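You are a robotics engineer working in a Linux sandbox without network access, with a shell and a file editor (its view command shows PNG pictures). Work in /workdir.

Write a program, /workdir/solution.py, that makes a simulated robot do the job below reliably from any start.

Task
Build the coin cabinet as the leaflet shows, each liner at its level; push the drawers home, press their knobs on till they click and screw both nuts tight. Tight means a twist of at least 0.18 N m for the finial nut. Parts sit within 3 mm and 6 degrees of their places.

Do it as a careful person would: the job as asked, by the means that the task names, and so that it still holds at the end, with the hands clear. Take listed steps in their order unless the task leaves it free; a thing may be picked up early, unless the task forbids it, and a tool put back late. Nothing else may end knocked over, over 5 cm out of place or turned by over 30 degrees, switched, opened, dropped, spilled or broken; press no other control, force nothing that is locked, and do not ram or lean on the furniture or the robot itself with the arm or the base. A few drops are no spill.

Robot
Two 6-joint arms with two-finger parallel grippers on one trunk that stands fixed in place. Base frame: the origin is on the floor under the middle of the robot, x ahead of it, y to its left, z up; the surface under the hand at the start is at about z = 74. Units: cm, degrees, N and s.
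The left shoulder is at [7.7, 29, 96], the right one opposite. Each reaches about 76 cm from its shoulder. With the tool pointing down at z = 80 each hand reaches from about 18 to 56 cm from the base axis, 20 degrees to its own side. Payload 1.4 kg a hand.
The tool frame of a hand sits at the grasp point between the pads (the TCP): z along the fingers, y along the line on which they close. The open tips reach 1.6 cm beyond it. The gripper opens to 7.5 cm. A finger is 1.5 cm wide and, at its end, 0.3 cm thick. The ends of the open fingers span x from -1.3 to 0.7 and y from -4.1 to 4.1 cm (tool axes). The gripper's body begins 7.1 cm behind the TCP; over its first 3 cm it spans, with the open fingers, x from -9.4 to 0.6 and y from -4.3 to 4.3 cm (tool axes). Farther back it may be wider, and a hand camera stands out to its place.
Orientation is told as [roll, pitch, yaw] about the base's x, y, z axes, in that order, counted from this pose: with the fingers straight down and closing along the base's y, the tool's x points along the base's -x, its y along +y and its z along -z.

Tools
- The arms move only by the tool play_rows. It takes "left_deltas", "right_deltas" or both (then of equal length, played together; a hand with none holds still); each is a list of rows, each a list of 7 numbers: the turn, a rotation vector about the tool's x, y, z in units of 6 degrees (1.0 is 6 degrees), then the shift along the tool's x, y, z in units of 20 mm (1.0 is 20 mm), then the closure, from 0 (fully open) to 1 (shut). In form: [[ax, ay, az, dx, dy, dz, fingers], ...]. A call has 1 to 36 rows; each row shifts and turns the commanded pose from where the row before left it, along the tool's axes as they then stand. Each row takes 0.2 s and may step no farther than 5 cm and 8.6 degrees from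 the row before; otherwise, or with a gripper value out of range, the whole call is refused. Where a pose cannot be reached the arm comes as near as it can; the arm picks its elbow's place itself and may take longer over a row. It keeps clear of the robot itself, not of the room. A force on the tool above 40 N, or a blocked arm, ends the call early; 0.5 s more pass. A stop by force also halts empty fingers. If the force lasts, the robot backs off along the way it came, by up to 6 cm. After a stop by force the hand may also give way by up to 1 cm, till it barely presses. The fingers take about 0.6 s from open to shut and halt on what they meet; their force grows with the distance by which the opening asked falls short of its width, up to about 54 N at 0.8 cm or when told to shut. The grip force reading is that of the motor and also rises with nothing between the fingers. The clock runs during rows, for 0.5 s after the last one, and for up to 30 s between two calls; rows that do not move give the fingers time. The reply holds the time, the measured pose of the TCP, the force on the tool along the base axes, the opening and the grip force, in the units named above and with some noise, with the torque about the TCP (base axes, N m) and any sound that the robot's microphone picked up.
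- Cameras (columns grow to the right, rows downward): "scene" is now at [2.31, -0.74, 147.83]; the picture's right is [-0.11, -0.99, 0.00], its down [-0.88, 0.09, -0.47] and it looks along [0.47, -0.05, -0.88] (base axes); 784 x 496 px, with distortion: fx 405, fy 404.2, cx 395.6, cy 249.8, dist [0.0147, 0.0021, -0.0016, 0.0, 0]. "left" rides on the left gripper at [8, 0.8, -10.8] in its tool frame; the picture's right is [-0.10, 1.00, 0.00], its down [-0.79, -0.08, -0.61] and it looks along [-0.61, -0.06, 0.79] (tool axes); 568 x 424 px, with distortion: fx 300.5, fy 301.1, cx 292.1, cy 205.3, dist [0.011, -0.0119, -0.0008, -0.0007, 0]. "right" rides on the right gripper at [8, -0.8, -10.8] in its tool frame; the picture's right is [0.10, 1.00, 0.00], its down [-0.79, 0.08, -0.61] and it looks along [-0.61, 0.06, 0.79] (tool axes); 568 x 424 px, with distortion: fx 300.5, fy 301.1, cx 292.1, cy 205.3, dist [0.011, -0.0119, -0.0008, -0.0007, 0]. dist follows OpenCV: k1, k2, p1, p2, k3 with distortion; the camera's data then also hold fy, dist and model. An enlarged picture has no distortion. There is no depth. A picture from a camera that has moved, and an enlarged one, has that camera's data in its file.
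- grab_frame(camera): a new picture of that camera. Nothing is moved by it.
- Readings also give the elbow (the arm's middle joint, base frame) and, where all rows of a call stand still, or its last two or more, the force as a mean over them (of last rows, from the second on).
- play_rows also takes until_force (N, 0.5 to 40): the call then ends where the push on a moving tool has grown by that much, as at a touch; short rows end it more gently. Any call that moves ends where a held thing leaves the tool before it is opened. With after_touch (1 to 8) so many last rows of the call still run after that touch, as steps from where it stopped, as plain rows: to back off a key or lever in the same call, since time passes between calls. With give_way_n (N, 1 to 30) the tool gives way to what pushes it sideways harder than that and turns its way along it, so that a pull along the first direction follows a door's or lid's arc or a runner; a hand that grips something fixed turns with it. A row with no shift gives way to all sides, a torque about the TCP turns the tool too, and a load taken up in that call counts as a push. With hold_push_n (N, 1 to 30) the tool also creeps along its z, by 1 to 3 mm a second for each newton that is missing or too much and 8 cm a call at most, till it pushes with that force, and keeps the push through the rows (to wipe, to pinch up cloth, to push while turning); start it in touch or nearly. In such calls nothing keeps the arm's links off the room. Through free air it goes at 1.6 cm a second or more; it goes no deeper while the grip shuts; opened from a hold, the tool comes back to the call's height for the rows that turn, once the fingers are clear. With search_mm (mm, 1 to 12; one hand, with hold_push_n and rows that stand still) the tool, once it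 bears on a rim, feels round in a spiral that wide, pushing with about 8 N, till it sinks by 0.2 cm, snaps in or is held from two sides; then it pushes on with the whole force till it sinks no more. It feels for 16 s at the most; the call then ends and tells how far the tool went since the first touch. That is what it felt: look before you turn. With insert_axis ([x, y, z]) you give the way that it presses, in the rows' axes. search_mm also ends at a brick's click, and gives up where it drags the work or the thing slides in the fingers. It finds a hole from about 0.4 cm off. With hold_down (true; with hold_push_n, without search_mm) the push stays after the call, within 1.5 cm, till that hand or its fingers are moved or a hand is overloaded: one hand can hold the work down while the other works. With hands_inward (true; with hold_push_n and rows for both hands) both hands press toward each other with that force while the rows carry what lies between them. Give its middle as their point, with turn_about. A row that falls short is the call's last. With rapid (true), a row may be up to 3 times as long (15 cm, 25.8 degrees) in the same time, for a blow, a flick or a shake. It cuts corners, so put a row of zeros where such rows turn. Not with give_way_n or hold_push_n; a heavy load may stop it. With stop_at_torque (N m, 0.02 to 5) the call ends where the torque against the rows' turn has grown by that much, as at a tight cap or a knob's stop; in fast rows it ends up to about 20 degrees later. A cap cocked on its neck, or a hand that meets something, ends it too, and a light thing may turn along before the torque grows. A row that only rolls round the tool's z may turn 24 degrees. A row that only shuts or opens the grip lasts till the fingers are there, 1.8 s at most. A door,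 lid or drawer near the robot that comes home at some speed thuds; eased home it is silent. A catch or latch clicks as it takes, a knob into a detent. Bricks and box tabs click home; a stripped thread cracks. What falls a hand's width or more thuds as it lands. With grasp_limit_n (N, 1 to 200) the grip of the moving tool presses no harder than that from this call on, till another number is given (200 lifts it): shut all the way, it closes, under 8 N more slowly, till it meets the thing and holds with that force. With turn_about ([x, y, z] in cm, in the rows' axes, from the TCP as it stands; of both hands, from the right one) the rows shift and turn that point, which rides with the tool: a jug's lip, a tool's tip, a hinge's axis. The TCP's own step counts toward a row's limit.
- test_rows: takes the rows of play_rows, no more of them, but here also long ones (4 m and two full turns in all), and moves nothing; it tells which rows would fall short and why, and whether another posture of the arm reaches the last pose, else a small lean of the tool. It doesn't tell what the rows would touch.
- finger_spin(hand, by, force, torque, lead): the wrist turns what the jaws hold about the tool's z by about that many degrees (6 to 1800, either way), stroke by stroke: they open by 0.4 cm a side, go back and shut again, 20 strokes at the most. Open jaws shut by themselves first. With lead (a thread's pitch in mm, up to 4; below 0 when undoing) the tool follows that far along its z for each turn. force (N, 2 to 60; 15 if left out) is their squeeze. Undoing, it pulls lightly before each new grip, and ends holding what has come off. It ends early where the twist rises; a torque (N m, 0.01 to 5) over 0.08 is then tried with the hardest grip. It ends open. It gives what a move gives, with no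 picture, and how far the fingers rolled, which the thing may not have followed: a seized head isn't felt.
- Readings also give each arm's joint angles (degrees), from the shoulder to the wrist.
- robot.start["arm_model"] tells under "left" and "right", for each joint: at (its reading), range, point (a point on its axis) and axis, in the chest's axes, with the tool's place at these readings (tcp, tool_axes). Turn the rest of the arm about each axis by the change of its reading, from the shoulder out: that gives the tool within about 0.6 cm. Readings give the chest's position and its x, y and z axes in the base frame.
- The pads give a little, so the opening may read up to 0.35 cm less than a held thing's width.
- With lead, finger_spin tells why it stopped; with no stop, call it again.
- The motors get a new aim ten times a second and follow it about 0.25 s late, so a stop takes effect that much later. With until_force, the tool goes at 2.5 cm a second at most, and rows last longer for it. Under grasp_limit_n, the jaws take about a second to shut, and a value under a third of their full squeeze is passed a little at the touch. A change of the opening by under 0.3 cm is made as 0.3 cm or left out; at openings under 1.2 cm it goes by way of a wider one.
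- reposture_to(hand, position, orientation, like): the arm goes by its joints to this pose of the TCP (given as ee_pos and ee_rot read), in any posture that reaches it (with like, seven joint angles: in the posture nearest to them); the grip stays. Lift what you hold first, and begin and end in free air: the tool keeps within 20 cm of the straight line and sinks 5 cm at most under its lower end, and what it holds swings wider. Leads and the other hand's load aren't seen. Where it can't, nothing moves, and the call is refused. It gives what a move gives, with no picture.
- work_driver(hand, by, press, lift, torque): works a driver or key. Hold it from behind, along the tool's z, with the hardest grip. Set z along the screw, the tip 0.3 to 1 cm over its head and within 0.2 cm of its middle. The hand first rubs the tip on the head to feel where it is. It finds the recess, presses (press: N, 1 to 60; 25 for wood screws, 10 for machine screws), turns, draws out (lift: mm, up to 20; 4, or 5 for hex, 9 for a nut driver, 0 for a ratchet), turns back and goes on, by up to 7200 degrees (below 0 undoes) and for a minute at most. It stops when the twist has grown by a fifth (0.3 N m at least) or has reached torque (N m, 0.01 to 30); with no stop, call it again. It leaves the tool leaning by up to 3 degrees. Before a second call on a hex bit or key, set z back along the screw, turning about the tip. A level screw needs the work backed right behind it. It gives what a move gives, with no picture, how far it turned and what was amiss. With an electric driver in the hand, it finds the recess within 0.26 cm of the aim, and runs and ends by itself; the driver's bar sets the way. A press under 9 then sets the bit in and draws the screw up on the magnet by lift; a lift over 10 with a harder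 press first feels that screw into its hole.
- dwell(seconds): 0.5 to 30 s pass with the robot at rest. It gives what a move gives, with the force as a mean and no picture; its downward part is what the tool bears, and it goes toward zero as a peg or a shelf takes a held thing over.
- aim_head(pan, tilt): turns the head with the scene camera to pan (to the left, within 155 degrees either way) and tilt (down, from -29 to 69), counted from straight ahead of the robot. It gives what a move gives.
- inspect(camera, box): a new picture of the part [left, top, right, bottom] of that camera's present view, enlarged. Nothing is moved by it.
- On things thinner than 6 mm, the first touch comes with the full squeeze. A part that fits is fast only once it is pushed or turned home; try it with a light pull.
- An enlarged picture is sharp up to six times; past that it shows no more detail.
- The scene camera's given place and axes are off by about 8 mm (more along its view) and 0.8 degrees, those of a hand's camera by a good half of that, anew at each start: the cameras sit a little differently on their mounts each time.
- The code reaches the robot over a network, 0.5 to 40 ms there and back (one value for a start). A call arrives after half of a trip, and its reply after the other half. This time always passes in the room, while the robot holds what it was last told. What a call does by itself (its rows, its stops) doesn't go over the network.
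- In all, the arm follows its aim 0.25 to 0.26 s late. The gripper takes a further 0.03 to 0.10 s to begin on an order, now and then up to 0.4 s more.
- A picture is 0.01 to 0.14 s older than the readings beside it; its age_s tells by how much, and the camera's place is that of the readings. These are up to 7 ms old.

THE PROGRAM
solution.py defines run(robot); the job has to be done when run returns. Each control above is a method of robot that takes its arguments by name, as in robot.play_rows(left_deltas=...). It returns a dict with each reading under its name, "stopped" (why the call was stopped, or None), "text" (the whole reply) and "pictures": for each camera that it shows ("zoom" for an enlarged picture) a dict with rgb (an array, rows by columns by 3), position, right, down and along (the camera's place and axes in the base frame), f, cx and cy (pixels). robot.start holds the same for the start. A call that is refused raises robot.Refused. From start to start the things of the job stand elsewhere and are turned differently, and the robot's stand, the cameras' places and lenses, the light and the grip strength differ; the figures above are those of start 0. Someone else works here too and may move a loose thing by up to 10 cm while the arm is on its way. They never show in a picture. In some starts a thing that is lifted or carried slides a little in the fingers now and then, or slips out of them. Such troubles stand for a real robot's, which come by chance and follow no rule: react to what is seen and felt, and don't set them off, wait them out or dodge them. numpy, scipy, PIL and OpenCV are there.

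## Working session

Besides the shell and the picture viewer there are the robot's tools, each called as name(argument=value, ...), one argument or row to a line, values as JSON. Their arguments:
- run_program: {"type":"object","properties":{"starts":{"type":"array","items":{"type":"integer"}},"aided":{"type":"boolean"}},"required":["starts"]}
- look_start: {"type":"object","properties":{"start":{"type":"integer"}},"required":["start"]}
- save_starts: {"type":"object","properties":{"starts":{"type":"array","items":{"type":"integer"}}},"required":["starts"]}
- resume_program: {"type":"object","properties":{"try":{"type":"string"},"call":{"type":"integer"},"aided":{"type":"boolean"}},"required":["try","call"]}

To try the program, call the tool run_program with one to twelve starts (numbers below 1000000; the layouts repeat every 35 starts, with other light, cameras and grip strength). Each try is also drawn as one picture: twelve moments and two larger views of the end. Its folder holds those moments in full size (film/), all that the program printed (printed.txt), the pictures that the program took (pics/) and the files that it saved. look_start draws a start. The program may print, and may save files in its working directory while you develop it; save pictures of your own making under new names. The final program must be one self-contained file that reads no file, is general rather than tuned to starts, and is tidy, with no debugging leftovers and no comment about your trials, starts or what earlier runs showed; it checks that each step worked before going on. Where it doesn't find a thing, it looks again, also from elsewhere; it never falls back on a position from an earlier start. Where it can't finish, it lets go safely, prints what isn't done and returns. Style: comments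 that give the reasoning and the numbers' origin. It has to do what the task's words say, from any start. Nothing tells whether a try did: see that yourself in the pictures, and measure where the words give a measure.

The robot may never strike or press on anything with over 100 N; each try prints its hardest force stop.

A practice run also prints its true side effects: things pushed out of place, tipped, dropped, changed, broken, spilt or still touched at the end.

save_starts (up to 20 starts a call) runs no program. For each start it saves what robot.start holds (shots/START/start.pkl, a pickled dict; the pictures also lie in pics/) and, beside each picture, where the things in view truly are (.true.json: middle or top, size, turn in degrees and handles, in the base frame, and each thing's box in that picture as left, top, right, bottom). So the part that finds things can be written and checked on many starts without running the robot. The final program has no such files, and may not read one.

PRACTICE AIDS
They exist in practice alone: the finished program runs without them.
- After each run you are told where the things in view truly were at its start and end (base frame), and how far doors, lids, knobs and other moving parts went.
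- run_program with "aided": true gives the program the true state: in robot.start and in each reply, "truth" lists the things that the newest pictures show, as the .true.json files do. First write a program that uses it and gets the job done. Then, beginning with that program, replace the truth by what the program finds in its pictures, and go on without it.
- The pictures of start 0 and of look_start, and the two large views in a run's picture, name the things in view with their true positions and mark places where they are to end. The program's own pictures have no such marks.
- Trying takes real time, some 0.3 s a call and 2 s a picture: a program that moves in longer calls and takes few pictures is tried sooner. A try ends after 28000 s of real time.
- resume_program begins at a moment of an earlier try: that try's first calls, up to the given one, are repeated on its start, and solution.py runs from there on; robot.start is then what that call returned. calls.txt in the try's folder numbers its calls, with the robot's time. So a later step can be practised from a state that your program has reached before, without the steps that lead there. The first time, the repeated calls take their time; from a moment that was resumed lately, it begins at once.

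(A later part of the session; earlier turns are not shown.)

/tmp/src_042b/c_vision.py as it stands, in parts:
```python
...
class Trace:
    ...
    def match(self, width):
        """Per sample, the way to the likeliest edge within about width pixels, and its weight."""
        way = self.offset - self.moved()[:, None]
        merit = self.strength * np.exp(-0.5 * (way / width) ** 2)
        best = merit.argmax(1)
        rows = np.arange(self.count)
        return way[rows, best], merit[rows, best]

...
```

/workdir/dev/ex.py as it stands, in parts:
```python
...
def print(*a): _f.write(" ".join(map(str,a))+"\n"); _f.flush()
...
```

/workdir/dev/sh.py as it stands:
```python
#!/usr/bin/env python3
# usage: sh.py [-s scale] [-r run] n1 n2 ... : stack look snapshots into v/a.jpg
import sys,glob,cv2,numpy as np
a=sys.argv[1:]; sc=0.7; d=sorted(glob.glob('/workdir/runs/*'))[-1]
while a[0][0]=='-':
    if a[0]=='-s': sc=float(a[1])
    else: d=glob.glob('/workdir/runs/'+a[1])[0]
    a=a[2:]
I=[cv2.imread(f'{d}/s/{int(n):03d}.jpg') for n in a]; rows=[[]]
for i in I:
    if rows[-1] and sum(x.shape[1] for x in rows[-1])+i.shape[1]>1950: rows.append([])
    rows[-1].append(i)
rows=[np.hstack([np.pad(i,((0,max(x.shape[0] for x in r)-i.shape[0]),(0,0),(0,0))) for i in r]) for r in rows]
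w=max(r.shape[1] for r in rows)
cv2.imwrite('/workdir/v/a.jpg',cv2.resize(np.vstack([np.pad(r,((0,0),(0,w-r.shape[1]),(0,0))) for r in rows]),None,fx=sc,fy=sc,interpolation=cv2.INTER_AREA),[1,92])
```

View /workdir/v/a.jpg

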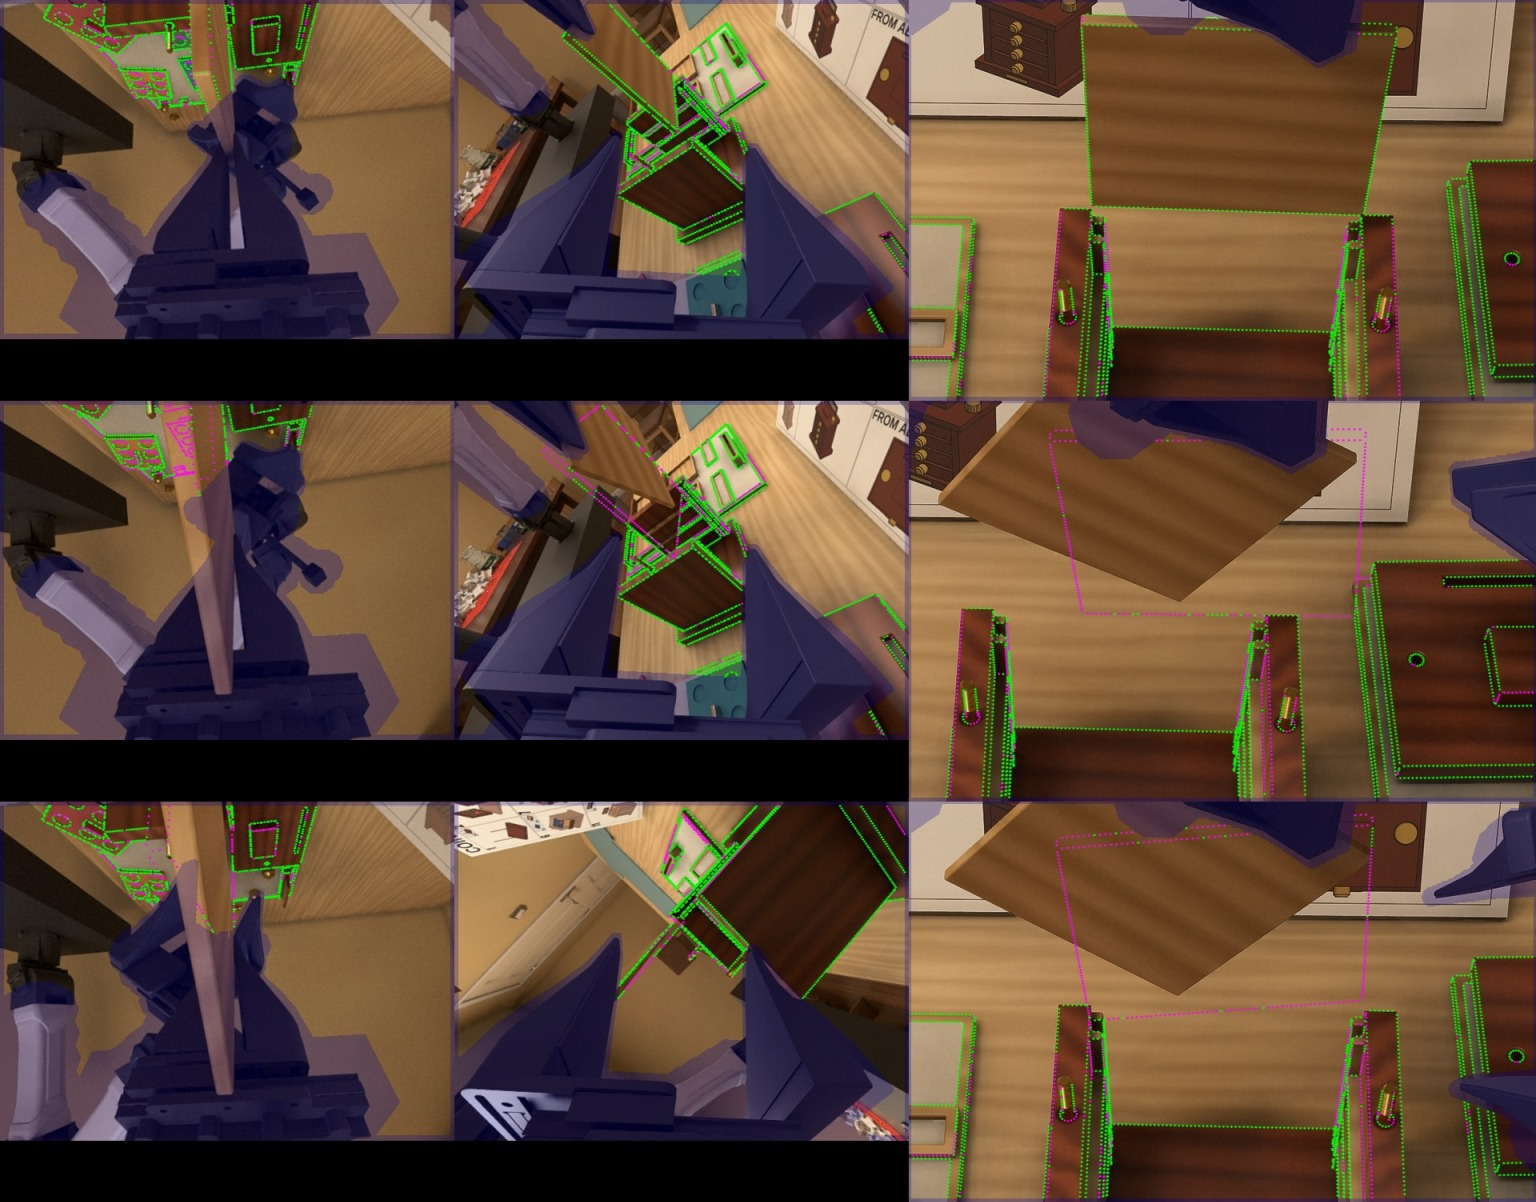

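```bash
cd /workdir; cat > dev/st1.py <<'E'
import re,glob,sys,collections,numpy as np
R=collections.defaultdict(list)
for f in sorted(glob.glob('/workdir/runs/04[23]_*/dbg.txt')):
    cur=None
    for n,l in enumerate(open(f),1):
        m=re.match(r'PUT (\w+ ?\w*?) ?\d? (left|right) \[.*\] (\S+)',l)
        if m: cur=dict(kind=m[1].split()[-1],a=[],w=0,lu=0,f=f.split('/')[-2],n=n,g=False)
        if cur is None: continue
        if l.startswith(' watch'): cur['g']=True
        if m:=re.match(r'   step \S+ -> (\S+) astray (\S+)',l): cur['a'].append((float(m[1]),float(m[2])))
        if l.startswith('   wiggle'): cur['w']+=1
        if l.startswith(' placed') or l.startswith('TROUBLE'):
            cur['ok']=l.startswith(' placed'); 
            if cur['g']: R[cur['kind']].append(cur)
            cur=None
for k,L in R.items():
    print(k,len(L),'fails',sum(not c['ok'] for c in L),'max astray',np.sort([max([a for d,a in c['a'][3:]] or [0]) for c in L if c['ok']]).round(1)[-14:],'wiggles',np.sort([c['w'] for c in L])[-14:])
    print('     ',[(c['f'][4:].replace('start',''),c['n'],c['w']) for c in L if c['w']>=6])
E
python3 dev/st1.py
```

```text
side 45 fails 1 max astray [0.2 0.2 0.2 0.3 0.3 0.3 0.3 0.3 0.3 0.3 0.3 0.4 0.4 1.2] wiggles [0 0 0 0 0 0 0 0 0 3 3 3 3 6]
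      [('3', 193, 6)]
back 27 fails 8 max astray [0.2 0.2 0.2 0.3 0.3 0.3 0.3 0.4 0.4 0.4 0.4 0.4 0.5 0.6] wiggles [0 0 0 0 0 0 0 0 0 0 0 0 0 3]
      []
liner 45 fails 2 max astray [0.2 0.2 0.2 0.2 0.3 0.3 0.3 0.3 0.4 0.5 0.5 0.5 0.6 0.8] wiggles [ 0  0  0  0  0  0  0  0  0  2  3  3  8 36]
      [('10', 642, 8), ('11', 794, 36)]
drawer 72 fails 0 max astray [0.2 0.2 0.2 0.2 0.2 0.2 0.2 0.2 0.2 0.2 0.3 0.3 0.4 0.4] wiggles [0 0 0 0 0 0 0 0 0 0 0 1 2 5]
      []
knob 72 fails 4 max astray [0.2 0.3 0.3 0.3 0.3 0.3 0.3 0.3 0.3 0.3 0.4 0.4 0.4 0.4] wiggles [ 0  0  0  0  0  0  0  0  1  1  3  3 11 16]
      [('17', 1088, 11), ('20', 1083, 16)]
top 13 fails 0 max astray [0.2 0.2 0.2 0.2 0.2 0.2 0.2 0.2 0.2 0.2 0.3 0.3 0.4] wiggles [0 0 0 0 0 0 0 0 0 0 0 3 3]
      []
nut 23 fails 0 max astray [0.1 0.1 0.1 0.2 0.2 0.2 0.2 0.2 0.2 0.2 0.2 0.3 0.3 0.4] wiggles [0 0 0 0 0 0 0 0 0 0 0 0 0 0]
      []
board 11 fails 1 max astray [0.1 0.1 0.1 0.1 0.1 0.2 0.2 0.2 0.2 0.2] wiggles [0 0 0 0 0 0 0 0 1 1 3]
      []
```

```bash
cd /workdir; W=150 A=1 dev/l 043_start11 785 826 | grep -v "spot\|travel"; W=150 dev/l 043_start11 826 1000 | grep -v "wiggle" | head -40
```

```text
785       orange liner [-0.02 0.03 0.01 -0.06 0.3 -0.09] 0.98/414 1.00/144 | 96 79 97 90 96 91 75
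786  placed orange liner True off 0.43 [-0.31 0.21 0.15 -0.14 0.21 -0.2 ]
787 TAKE orange liner left score -0.1 tcp [0. 0. 2.45] z [ 0. 0. -1.] x [-0. 1. 0.] to [40.94 44.32 75.41] 179
790  look #83 c827 True [0.96] left [ 0.12 -0.11 0.01 -0.16 -0.31 0.14] 
791       orange liner [ 0.07 0.05 0.05 0.06 -0.09 -0.03] 0.95/389 0.99/139 | 97 86 100 94 85 92
792  at grip, miss [-0.04 -0.05 -0.03 -0.05 0.18 -0.12] opening 2.22
793  closed 0.4
794 PUT orange liner left [40.94 44.32 75.41] 0
796  watch right from [-14.66 -24.6 5.77] sine 0.65 [(0.68), (0.44)]
798  look #84 c839 True [0.93] left [-0.02 -0.07 -0.11 -0.19 0.02 -0.18] right [-0.06 -0.03 -0.11 -0.05 0.32 -0.01] 
799       drawer 4 [ 0. -0.05 0. -0. 0. -0.03] 0.98/312 0.88/169 0.96/220 
800       orange liner [-0.05 0.01 -0.06 0.06 -0.29 0.06] 0.88/316 0.86/189 0.99/419 | 92
801   line up: miss 0.78 [-0.68 0.05 0.33 -0.22 0.51 0.27]
802  look #85 c846 True [0.94] left [-0.05 0.09 -0. 0.13 0.09 0.12] right [ 0.04 -0.03 -0.03 -0.05 -0.07 -0.03] 
803       drawer 4 [ 0.04 -0.07 0. -0. 0. -0. ] 0.98/271 0.92/175 0.96/235 
804       orange liner [-0.01 0.04 0.01 -1.29 -0.04 -0.07] 0.96/344 0.81/174 0.97/397 | 91
805   line up: miss 0.34 [-0.27 0.12 0. 0.39 1.69 0.11]
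806    step 0.25 -> 1.77 astray 0.21 [-0.2 0.05 0. 0.11 0.21 0.03] lag [-0.5 1. -0.5 -2.9 -1.9 -0.4] F [-1.4 3.7 11.7]
807    step 0.25 -> 1.60 astray 0.14 [-0.14 0.02 0. 0.11 0.21 -0.07] lag [-0.5 1.1 -0.5 -3.1 -2. -0.4] F [-1.8 2.5 13. ]
808    step 0.25 -> 1.35 astray 0.09 [-0.08 -0. 0. 0.13 -0.18 -0.06] lag [-0.5 1.4 -1. -2.7 -2. -0.5] F [-0.7 2.8 15.6]
809    step 0.25 -> 1.16 astray 0.08 [-0.05 -0. 0. -0.27 0.11 -0.18] lag [-0.6 1.2 -0.6 -3.2 -1.8 -0.8] F [-3.4 0.6 14.4]
810    step 0.17 -> 1.04 astray 0.07 [ 0.02 -0.04 0. -0.28 0.11 -0.18] lag [-0.6 1.1 -0.4 -3.5 -1.7 -0.8] F [-2.2 2.2 15.8]
811    step 0.17 -> 0.92 astray 0.07 [-0.01 -0.04 0. -0.37 0.01 -0.19] lag [-0.7 1.2 -0.4 -3.5 -1.6 -0.9] F [-1.1 2.8 15.8]
812    step 0.17 -> 0.84 astray 0.14 [ 0.05 -0.1 0. -0.36 -0.19 -0.28] lag [-0.6 1.4 -0.4 -3.5 -1.4 -1. ] F [-0.2 5.7 19.7]
813    step 0.17 -> 0.80 astray 0.16 [ 0.06 -0.13 0. -0.37 -0.2 -0.18] lag [-0.6 1.5 -0.4 -3.7 -1.2 -1. ] F [-1.8 3.4 22.4]
814    wiggle 0.60: 1.18 [-0.1 -0.03 0. 0.23 -0.9 0.47] lag [-0.1 1. -0.4 0.5 0.6 0.5] F [ 0.8 0.8 12.5]
815    wiggle 0.60: 0.82 [-0.34 -0.16 0. -0.49 -0.76 1.33] lag [-0.2 0.3 -0.3 0.6 1.1 -0. ] F [2.7 1.7 3.2]
816    wiggle 0.60: 0.78 [-0.7 -0.12 0. -0.51 -0.84 -0.76] lag [-0.4 0.8 -1.3 1.1 1.2 0.6] F [-2.2 -2.2 1.1]
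817    step 0.17 -> 0.83 astray 0.57 [-0.49 -0.24 0. -0.77 0.49 -0.22] lag [-0.3 0.8 -0.7 -0.8 0.9 -0.6] F [-3.6 -1. 5.9]
818    step 0.17 -> 0.77 astray 0.58 [-0.48 -0.25 0. -0.68 0.69 -0.32] lag [-0.3 0.9 -0.6 -1.4 0.9 -0.7] F [-3.1 -0.8 10.1]
819    step 0.17 -> 0.69 astray 0.53 [-0.43 -0.27 0. -0.78 0.68 -0.23] lag [-0.3 0.9 -0.5 -1.9 1. -0.8] F [-2.6 0.9 10.7]
820    step 0.17 -> 0.62 astray 0.51 [-0.44 -0.21 0. -0.88 0.78 -0.14] lag [-0.5 0.9 -0.3 -2.6 1.2 -0.9] F [-6. -2.5 12.7]
821    wiggle 0.90: 0.70 [-0.48 -0.39 0. -0.67 -0.97 1.03] lag [-0.3 0.9 -1.2 1. 1.4 0.8] F [2.4 1.9 5. ]
822    wiggle 0.90: 0.66 [-0.39 -0.19 0. -0.66 -1.48 1.55] lag [-0.3 0.4 -0.5 1.2 1.6 -0.5] F [-0.5 -1.8 3.3]
823    wiggle 0.90: 0.65 [-0.46 -0.17 0. -0.66 -1.9 -1.62] lag [-0.3 0.7 -1.1 1.8 1.9 0.7] F [ 2.9 -1.2 3.7]
824    step 0.17 -> 0.75 astray 0.31 [-0.19 -0.24 0. -0.77 -0.14 0. ] lag [-0.3 0.8 -0.6 -0.3 1.4 -0.4] F [-3.5 -2.1 6.5]
825    step 0.17 -> 0.66 astray 0.33 [-0.16 -0.27 0. -0.97 0.06 -0.12] lag [-0.3 0.7 -0.3 -0.9 1.7 -0.5] F [-3.9 -2.3 11.4]
826    step 0.17 -> 0.55 astray 0.33 [-0.12 -0.27 0. -0.86 -0.03 -0.21] lag [-0.3 0.8 -0.4 -1. 1.9 -0.6] F [-0.8 1.5 14.1]
835  look #86 c886 True [0.6, 0.59, 0.83] left [ 0.09 -0.04 -0.08 -0.13 -0.23 -0.12] right [-0.06 0.02 -0.03 0.03 0.02 0.15] 
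838   line up: miss 0.65 [-0.56 -0.13 -0.09 0.2 -1.25 0.47]
839  look #87 c892 True [0.87, 0.87, 0.88] left [ 0.01 0.06 0.04 0.07 -0.03 0.08] right [ 0.03 -0.01 -0.02 0.02 -0.01 -0.06] 
842   line up: miss 0.10 [-0.06 0. 0.07 -0.04 0.09 -0.06]
872  look #88 c929 True [0.67, 0.56, 0.56] left [ 0.14 -0.11 0.03 -0.18 -0.35 -0.24] right [ 0.04 0.04 0.06 0.13 -0.05 -0.08] 
875   line up: miss 0.87 [-0.01 -0.85 -0.04 0.1 0.16 0.31]
876  look #89 c934 True [0.64, 0.81, 0.8] left [ 0.01 0.01 0.03 0.02 -0.05 -0.01] right [-0.01 0.01 -0. 0.03 -0. 0.03] 
879   line up: miss 0.14 [-0.04 0.12 0.06 0. 0.01 0.05]
908  look #90 c972 True [0.71, 0.53, 0.66] left [ 0.18 -0.04 -0.02 0.01 -0.37 -0.19] right [ 0. 0.01 -0. 0.03 -0.01 0. ] 
911   line up: miss 0.85 [-0.03 -0.85 -0.03 -0.02 0.05 0.02]
912  look #91 c977 True [0.72, 0.73, 0.76] left [ 0.03 0.03 -0.04 0.05 -0.06 0.02] right [-0.04 -0.03 -0.07 -0.08 0.05 0.12] 
915   line up: miss 0.35 [-0.01 0.27 0.02 0.08 0.11 0.94]
943 TROUBLE liner 4 the orange liner does not go in 
956 PUT orange liner left [39.54 44.79 75.4 ] 0
958  watch right from [ -6.84 -28.22 3.22] sine 0.77 [(0.72), (0.26)]
960  look #92 c1036 True [0.7, 0.73, 0.87] left [ 0.16 0.13 -0. 0.14 -0.39 0.2 ] right [ 0.13 -0.12 -0.13 -0.19 0.09 -0.35] 
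963   line up: miss 0.55 [ 0.42 0.02 0.05 -3.35 0.05 -0.01]
964  look #93 c1043 True [0.89, 0.92] left [-0.01 -0.05 -0.05 -0.17 0.04 0.01] right [-0.02 -0.03 -0.02 -0.09 0.04 0.09] 
967   line up: miss 0.40 [-0.03 -0.06 0.13 2.5 0.11 0.79]
968  look #94 c1049 True [0.88, 0.9] left [ 0.05 0.02 0.02 0.12 -0.05 -0.09] right [-0.03 0.01 0.01 0.01 0.02 0.08] 
971   line up: miss 0.16 [ 0.03 -0.02 0.07 0.67 -0.28 -0.02]
984  look #95 c1065 True [0.82, 0.9, 0.79] left [ 0.04 -0.02 0.05 0.04 -0.03 -0.09] right [-0.02 0.01 -0.01 -0.02 -0.03 0.08] 
987   fed in: off 0.12
988  look #96 c1071 True [0.94] left [-0.08 0.04 -0.09 -0.04 0.06 0.23] right [ 0.01 -0.03 -0.01 -0.06 0.06 -0.06] 
991  placed orange liner True off 0.13 [0.08 0.05 0.07 0.27 0.13 0.22]
992 === CHECKPOINT drawer 4 call 1071 real 1553 t 1270.2
993 TAKE drawer 4 left score -0.4 tcp [0.4 0.07 2.79] z [ 0. -0.26 -0.97] x [ 0. -0.97 0.26] to [37.64 9.57 84.83] -11
996  look #97 c1076 True [0.97] left [ 0.12 0.05 -0.13 0.18 -0.39 -0.28] 
998  at grip, miss [ 0.01 -0.01 -0.04 -0.04 0.02 0.29] opening 2.59
1000 PUT drawer 4 left [39.11 9.29 84.83] 1.5
```

```bash
cd /workdir; python3 dev/sh.py -r 043_start11 -s 0.8 85 86 88
```

```text
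(no output)
```

View /workdir/v/a.jpg

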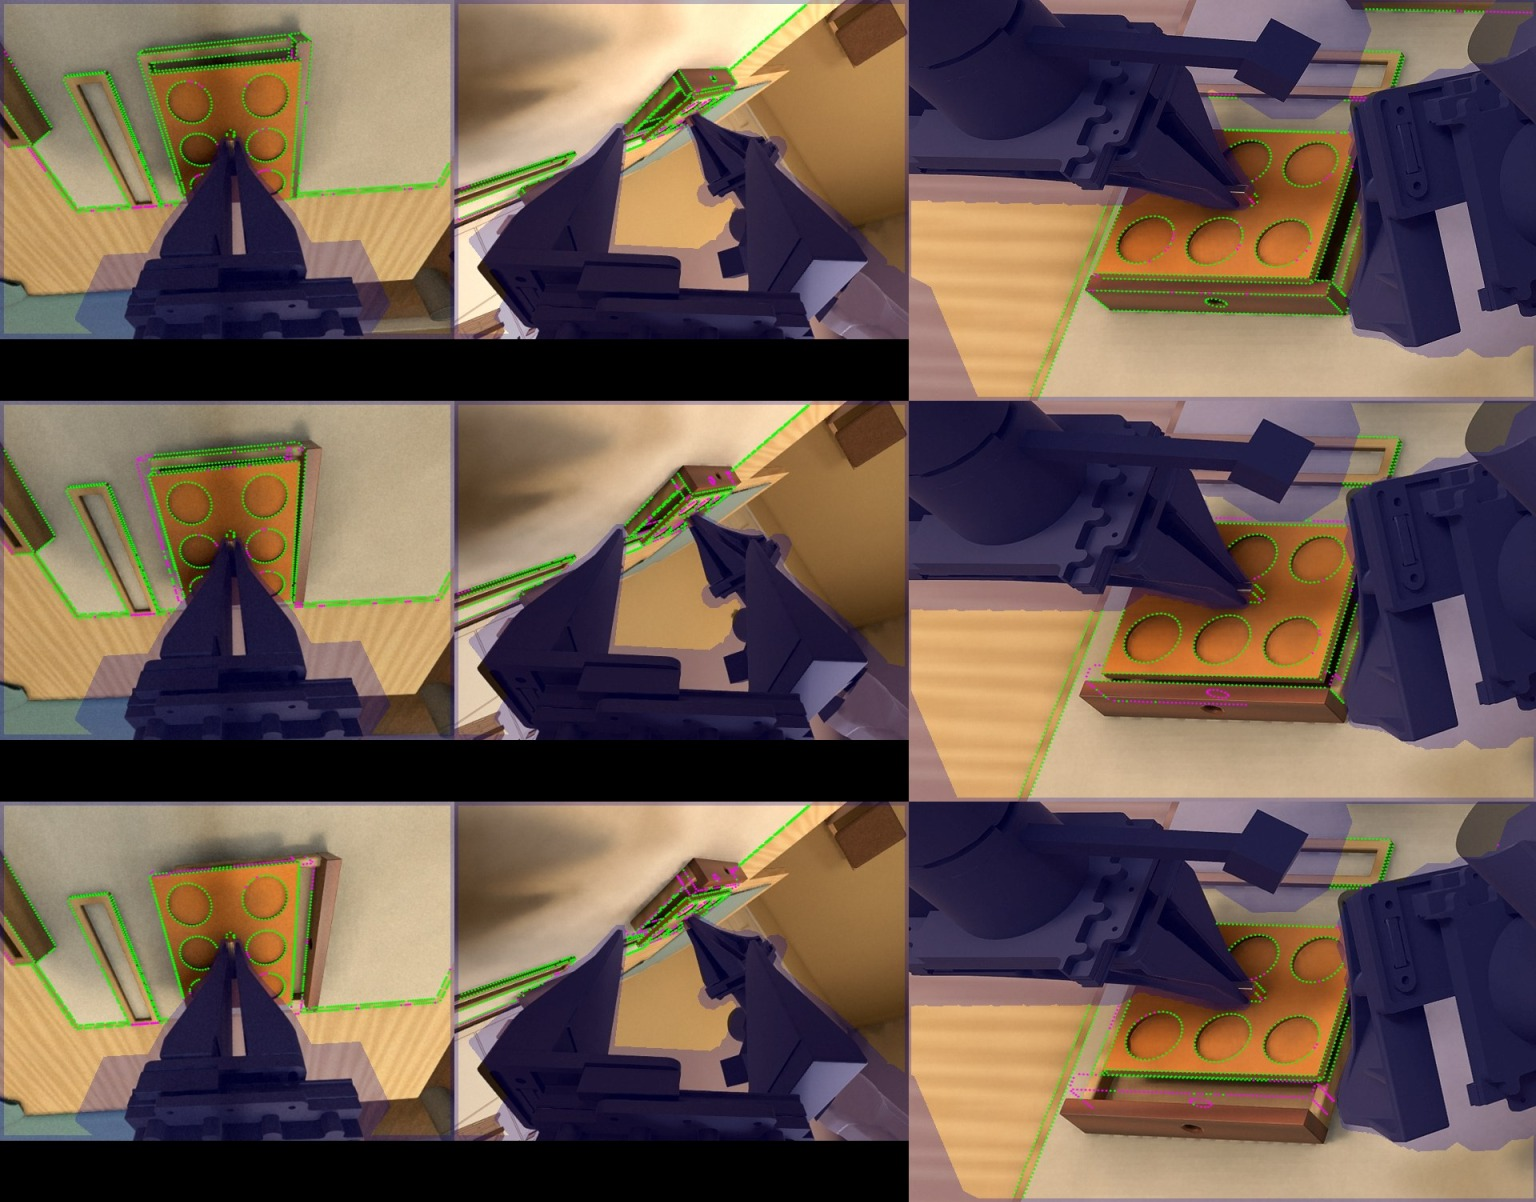

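```bash
cd /workdir; wc -l src/*; cat src/0_head.py src/a_math.py src/b_parts.py
```

```text
    13 src/0_head.py
    99 src/a_math.py
   223 src/b_parts.py
   299 src/c_vision.py
    64 src/d_kin.py
   184 src/e_find.py
   197 src/f_plan.py
   217 src/g_arm.py
   386 src/h_bench.py
   219 src/i_grips.py
   523 src/j_hands.py
   432 src/k_job.py
    21 src/y_run.py
  2877 total
"""Builds the coin cabinet with two soft arms, guided by the head's and the hands' cameras."""
import contextlib
import itertools
import math
import re
import pickle, sys, time  #DBG

import cv2
import numpy as np
from scipy.linalg import block_diag
from scipy.optimize import linear_sum_assignment
from scipy.spatial.distance import cdist
from scipy.spatial.transform import Rotation
# ---------------------------------------------------------------------------
# Poses are 4 x 4 matrices in cm; angles that people read are in degrees.
# ---------------------------------------------------------------------------
EX, EY, EZ = np.eye(3)


def unit(v):
    v = np.asarray(v, float)
    return v / np.linalg.norm(v, axis=-1, keepdims=True)


def turn(vector):
    """Rotation matrix of a rotation vector in radians."""
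    return cv2.Rodrigues(np.asarray(vector, float))[0]


def rot(axis, degrees):
    return turn(np.asarray(axis, float) * math.radians(degrees))


def shortest_turn(a, b):
    """The rotation that takes the unit vector a to b."""
    axis = np.cross(a, b)
    return turn(unit(axis + 1e-12) * math.atan2(np.linalg.norm(axis), a @ b))


def rotvec(R):
    return Rotation.from_matrix(R[:3, :3]).as_rotvec()


def pose(p=(0, 0, 0), R=None):
    T = np.eye(4)
    T[:3, 3] = p
    if R is not None:
        T[:3, :3] = R
    return T


def flat_pose(x, y, z, yaw):
    return pose((x, y, z), rot(EZ, yaw))


def inv(T):
    return pose(-T[:3, :3].T @ T[:3, 3], T[:3, :3].T)


def at(T, points):
    return np.asarray(points, float) @ T[:3, :3].T + T[:3, 3]


def shifted(T, v):
    """One pose or many, moved by v in the parent's axes."""
    T = np.array(T)
    T[..., :3, 3] += v
    return T


def nudged(T, twist):
    """T shifted by twist[:3] and turned about its own origin by twist[3:], in its parent's axes."""
    return pose(T[:3, 3] + twist[:3], turn(twist[3:]) @ T[:3, :3])


def gap(A, B):
    """The twist for which nudged(B, twist) is A."""
    return np.r_[A[:3, 3] - B[:3, 3], rotvec(A[:3, :3] @ B[:3, :3].T)]


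def apart(A, B):
    """Distance (cm) and angle (degrees) between two poses."""
    d = gap(A, B)
    return np.linalg.norm(d[:3]), math.degrees(np.linalg.norm(d[3:]))


def yaw_of(T):
    return math.degrees(math.atan2(T[1, 0], T[0, 0]))


def wrap(angle, period=360.0):
    return (angle + period / 2) % period - period / 2


def spread(shift, angle):
    """Covariance of a twist from its standard deviations in cm and degrees."""
    return np.diag(np.r_[np.broadcast_to(shift, 3), np.radians(np.broadcast_to(angle, 3))] ** 2)


def box_distance(points, lo, hi):
    """Signed distance of points (n, 3) from boxes (m, 3), as (n, m)."""
    d = np.maximum(lo - points[:, None], points[:, None] - hi)
    return np.linalg.norm(np.maximum(d, 0), axis=2) + np.minimum(d.max(2), 0)


def corners(lo, hi):
    return np.array(list(itertools.product(*zip(lo, hi))))


def spaced(a, b, step):
    """Evenly spaced values from a to b, both included, at most step apart."""
    return np.linspace(a, b, math.ceil(np.linalg.norm(np.subtract(b, a)) / step) + 1)
# ---------------------------------------------------------------------------
# Shapes
# ---------------------------------------------------------------------------
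EDGE_NOISE = 0.4    # pixels
SHAPE_ERROR = 0.025  # cm
PIXEL_CENTRE = -0.5


class Shape:
    """Boxes that hide and collide, and edges that a camera can see."""
    step = 0.2   # cm between the samples along an edge

    def __init__(self):
        self.lo, self.hi = np.zeros((0, 3)), np.zeros((0, 3))
        self.points, self.along = np.zeros((0, 3)), np.zeros((0, 3))
        self.rods = []

    def solid(self, xs, ys, zs):
        span = np.sort([xs, ys, zs], axis=1)
        self.lo, self.hi = np.vstack([self.lo, span[:, 0]]), np.vstack([self.hi, span[:, 1]])
        self.bounds = self.lo.min(0), self.hi.max(0)
        self.corners = corners(*self.bounds)

    def edge(self, a, b):
        a, b = np.array(a, float), np.array(b, float)
        length = np.linalg.norm(b - a)
        n = int(round(length, 1) / self.step + 0.5) - 1
        if n > 0:
            self.points = np.vstack([self.points, np.linspace(a, b, n + 2)[1:-1]])
            self.along = np.vstack([self.along, np.tile((b - a) / length, (n, 1))])

    def frame(self, xs, ys, zs):
        """The edges of a box or, where one span is a single number, of a rectangle."""
        spans = [np.atleast_1d(s) for s in (xs, ys, zs)]
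        for k in range(3):
            if len(spans[k]) == 2:
                for corner in itertools.product(*[s[:1] if i == k else s for i, s in enumerate(spans)]):
                    self.edge(corner, [spans[k][1] if i == k else c for i, c in enumerate(corner)])

    def block(self, xs, ys, zs):
        self.solid(xs, ys, zs)
        self.frame(xs, ys, zs)

    def ring(self, centre, radius, axis=2):
        u, v = np.eye(3)[(axis + 1) % 3], np.eye(3)[(axis + 2) % 3]
        a = np.linspace(0, 2 * np.pi, max(16, int(2 * np.pi * radius / self.step)), endpoint=False)[:, None]
        self.points = np.vstack([self.points, centre + radius * (np.cos(a) * u + np.sin(a) * v)])
        self.along = np.vstack([self.along, np.cos(a) * v - np.sin(a) * u])

    def rod(self, a, b, radius):
        """A round bar; its two contours depend on where it is seen from."""
        a, b = np.array(a, float), np.array(b, float)
        n = max(3, int(round(np.linalg.norm(b - a), 1) / self.step))
        self.rods.append((np.linspace(a, b, n), unit(b - a), radius))

    def outline(self, eye):
        points, along = [self.points], [self.along]
        for line, axis, radius in self.rods:
            side = unit(np.cross(axis, eye - line[0]))
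            points += [line + radius * side, line - radius * side]
            along += [np.tile(axis, (2 * len(line), 1))]
        return np.vstack(points), np.vstack(along)


class Turned(Shape):
    """A round part, from its profile of (z, radius) points; only its contour is trusted, as brass glints."""
    step = 0.06

    def __init__(self, profile, boxes):
        super().__init__()
        self.profile = np.array(profile, float)
        for radius, zs in boxes:
            self.solid(both(radius), both(radius), zs)

    def outline(self, eye):
        z, r = self.profile.T
        dz, dr = np.diff(z), np.diff(r)
        # A band of the profile faces the eye within this angle of the eye's bearing.
        limit = (r[:-1] * dz + dr * (eye[2] - z[:-1])) / np.maximum(math.hypot(*eye[:2]) * dz, 1e-9)
        half = np.arccos(np.clip(limit, -1, 1))
        corners = np.array([(k, half[i]) for i in range(len(dz)) for k in (i, i + 1)])
        path = np.c_[z[corners[:, 0].astype(int)], r[corners[:, 0].astype(int)], corners[:, 1]]
        samples = []
        for a, b in zip(path, path[1:]):
            if a[2] == b[2] and a[2] in (0, np.pi):
                continue
            n = max(1, round(math.hypot(*(b - a)[:2], a[1] * (b[2] - a[2])) / self.step))
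            samples += [(a + (b - a) * (i + 0.5) / n, b - a) for i in range(n) if np.abs(b - a).max() > 1e-6]
        if not samples:
            return self.points, self.along
        (height, radius, angle), (up, out, around) = np.array(samples).transpose(1, 2, 0)
        points, along = [], []
        for hand in (-1, 1):
            bearing = math.atan2(eye[1], eye[0]) + hand * angle
            radial = np.c_[np.cos(bearing), np.sin(bearing), 0 * bearing]
            points.append(radius[:, None] * radial + height[:, None] * EZ)
            along.append(out[:, None] * radial + (hand * around * radius)[:, None] * np.cross(EZ, radial) + up[:, None] * EZ)
        points, along = np.vstack(points), unit(np.vstack(along) + 1e-9)
        ray = points[:, None] + np.linspace(0.1, 3, 20)[:, None] * unit(eye - points)[:, None]
        inside = np.hypot(ray[..., 0], ray[..., 1]) < np.interp(ray[..., 2], z, r, 0, 0) - 0.02
        shown = ~inside.any(1)
        return points[shown], along[shown]


def both(x):
    return -x, x


# The kit, measured in the cameras' pictures. Each part's frame lies under its middle, with x
# toward the cabinet's back and y to the left as it is built in; the plinth's frame is the cabinet's.
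TABLE_Z, TRAY_HEIGHT, TOP_REST = 74.0, 0.8, 1.6
PLINTH_HEIGHT, ROD_Y, ROD_TIP = 1.68, 6.5, 15.9
SIDE_FOOT, SIDE_HEIGHT, RAIL_TOPS = 1.38, 12.0, (3.33, 6.14, 8.95)
TOP_FOOT, TOP_THICKNESS = SIDE_FOOT + SIDE_HEIGHT, 1.17
DRAWER_FRONT, DRAWER_LEVELS = -5.46, (PLINTH_HEIGHT,) + tuple(SIDE_FOOT + z for z in RAIL_TOPS)
DRAWER_LENGTH, DRAWER_WALL, LINER_SEAT = 9.57, 1.2, (4.94, 0, 0.36)
KNOB_HOLE, KNOB_LENGTH, PIN_LENGTH = 1.2, 1.8, 0.7
# A nut sits on the rod's tip this far above the top, and its thread takes it down by a millimetre a turn.
NUT_WIDTH, NUT_RUN, NUT_PITCH = 2.6, 0.65, 0.1
WELL_RADII = {'green': 0.95, 'red': 1.01, 'blue': 1.12, 'orange': 1.28}


def plinth_shape():
    s = Shape()
    s.block(both(6.6), both(8.5), (0, PLINTH_HEIGHT))
    s.frame(-6.68, both(2.22), (0.27, 1.45))
    for k in both(1):
        s.frame(both(5.59), (k * 5.76, k * 7.3), PLINTH_HEIGHT)
        s.rod((0, k * ROD_Y, PLINTH_HEIGHT + 0.3), (0, k * ROD_Y, ROD_TIP - 0.4), 0.24)
        s.solid(both(0.16), (k * ROD_Y - 0.16, k * ROD_Y + 0.16), (PLINTH_HEIGHT, ROD_TIP))
    return s


def side_shape(inward):
    s = Shape()
    s.block(both(5.5), both(0.66), (0, SIDE_HEIGHT))
    s.ring((0, 0, SIDE_HEIGHT), 0.35)
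    proud = (inward * 0.66, inward * 1.22)
    for z in RAIL_TOPS:
        s.block((-5.42, 4.12), proud, (z - 0.3, z))
    for strip in ((4.12, 4.5), (5.12, 5.49)):
        s.block(strip, proud, (0.53, SIDE_HEIGHT - 0.53))
    return s


def back_shape():
    s = Shape()
    s.block(both(0.25), both(5.75), (0, 11.5))
    return s


def drawer_shape():
    """Its frame lies under the middle of the front face."""
    s = Shape()
    s.block((0, 0.79), both(5.74), (0, 2.3))
    s.ring((0, 0, KNOB_HOLE), 0.46, 0)
    s.frame((0.79, 9.57), both(5.73), (0, 1.2))
    s.frame((0.79, 9.09), both(5.22), (0.36, 1.2))
    s.solid((0.79, 9.57), both(5.73), (0, 0.36))
    s.solid((9.09, 9.57), both(5.73), (0, 1.2))
    for k in both(1):
        s.solid((0.79, 9.57), (k * 5.22, k * 5.73), (0, 1.2))
    return s


def liner_shape(well):
    s = Shape()
    s.block(both(4.05), both(5.1), (0, 0.55))
    s.block(both(0.21), both(1.35), (0.55, 1.8))
    for x, y in itertools.product(both(2.2), (-3.3, 0, 3.3)):
        s.ring((x, y, 0.55), well)
    return s


def top_shape():
    s = Shape()
    s.block(both(6.1), both(8.0), (0, TOP_THICKNESS))
    s.block((-2.76, 1.1), both(2.96), (TOP_THICKNESS, 2.4))
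    s.frame((4.48, 5.08), both(4.54), TOP_THICKNESS)
    for y in both(ROD_Y):
        s.ring((0, y, TOP_THICKNESS), 0.35)
    return s


def board_shape():
    s = Shape()
    s.block(both(0.3), both(4.5), (0, 4.0))
    s.frame(-0.31, both(3.65), (1.69, 3.6))
    return s


def tray_shape(half_width, holders):
    s = Shape()
    s.block(both(17.24), both(half_width), (0, TRAY_HEIGHT))
    s.frame(both(16.77), both(half_width - 0.47), TRAY_HEIGHT)
    for xs, ys, height in holders:
        s.block(xs, ys, (TRAY_HEIGHT, TRAY_HEIGHT + height))
    return s


def slab(xs, ys, zs):
    s = Shape()
    s.solid(xs, ys, zs)
    return s


KNOB_HOLDERS = [(-14.0 + 5.2 * i, -13.22) for i in range(4)]
SHAPES = {
    'plinth': plinth_shape(), 'left side': side_shape(-1), 'right side': side_shape(1), 'back': back_shape(),
    'drawer': drawer_shape(), 'top': top_shape(), 'board': board_shape(),
    **{colour: liner_shape(well) for colour, well in WELL_RADII.items()},
    # A knob's frame lies where its pin leaves it, with z away from the pin.
    'knob': Turned([(-0.7, 0), (-0.7, 0.29), (-0.63, 0.35), (0, 0.35), (0, 0.7), (0.4, 0.9), (1.5, 0.9), (1.8, 0.6), (1.8, 0)],
                   [(0.3, (-0.7, 0)), (0.8, (0, 1.8))]),
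    'nut': Turned([(0, 0), (0, 1.3), (1.6, 1.3), (1.6, 1.24), (1.95, 1.02), (2.25, 0.58), (2.42, 0)],
                  [(1.15, (0, 1.8)), (0.7, (1.8, 2.4))]),
    'left tray': tray_shape(15.5, [((8.55, 11.45), (2.85, 15.15), 0.3), ((8.55, 11.45), (-15.15, -2.85), 0.3),
                                   ((14.38, 16.02), both(6.49), 2.3)]),
    'right tray': tray_shape(15.97, [((14.3, 16.2), (-14.73, -4.35), 1.1)]
                             + [((x - 1.02, x + 1.02), (y - 1.02, y + 1.02), 0.68) for x, y in KNOB_HOLDERS]),
}
# The top lies on battens.
SHAPES['right tray'].solid((4.9, 16.7), (-0.6, 15.0), (TRAY_HEIGHT, TOP_REST - 0.05))
```

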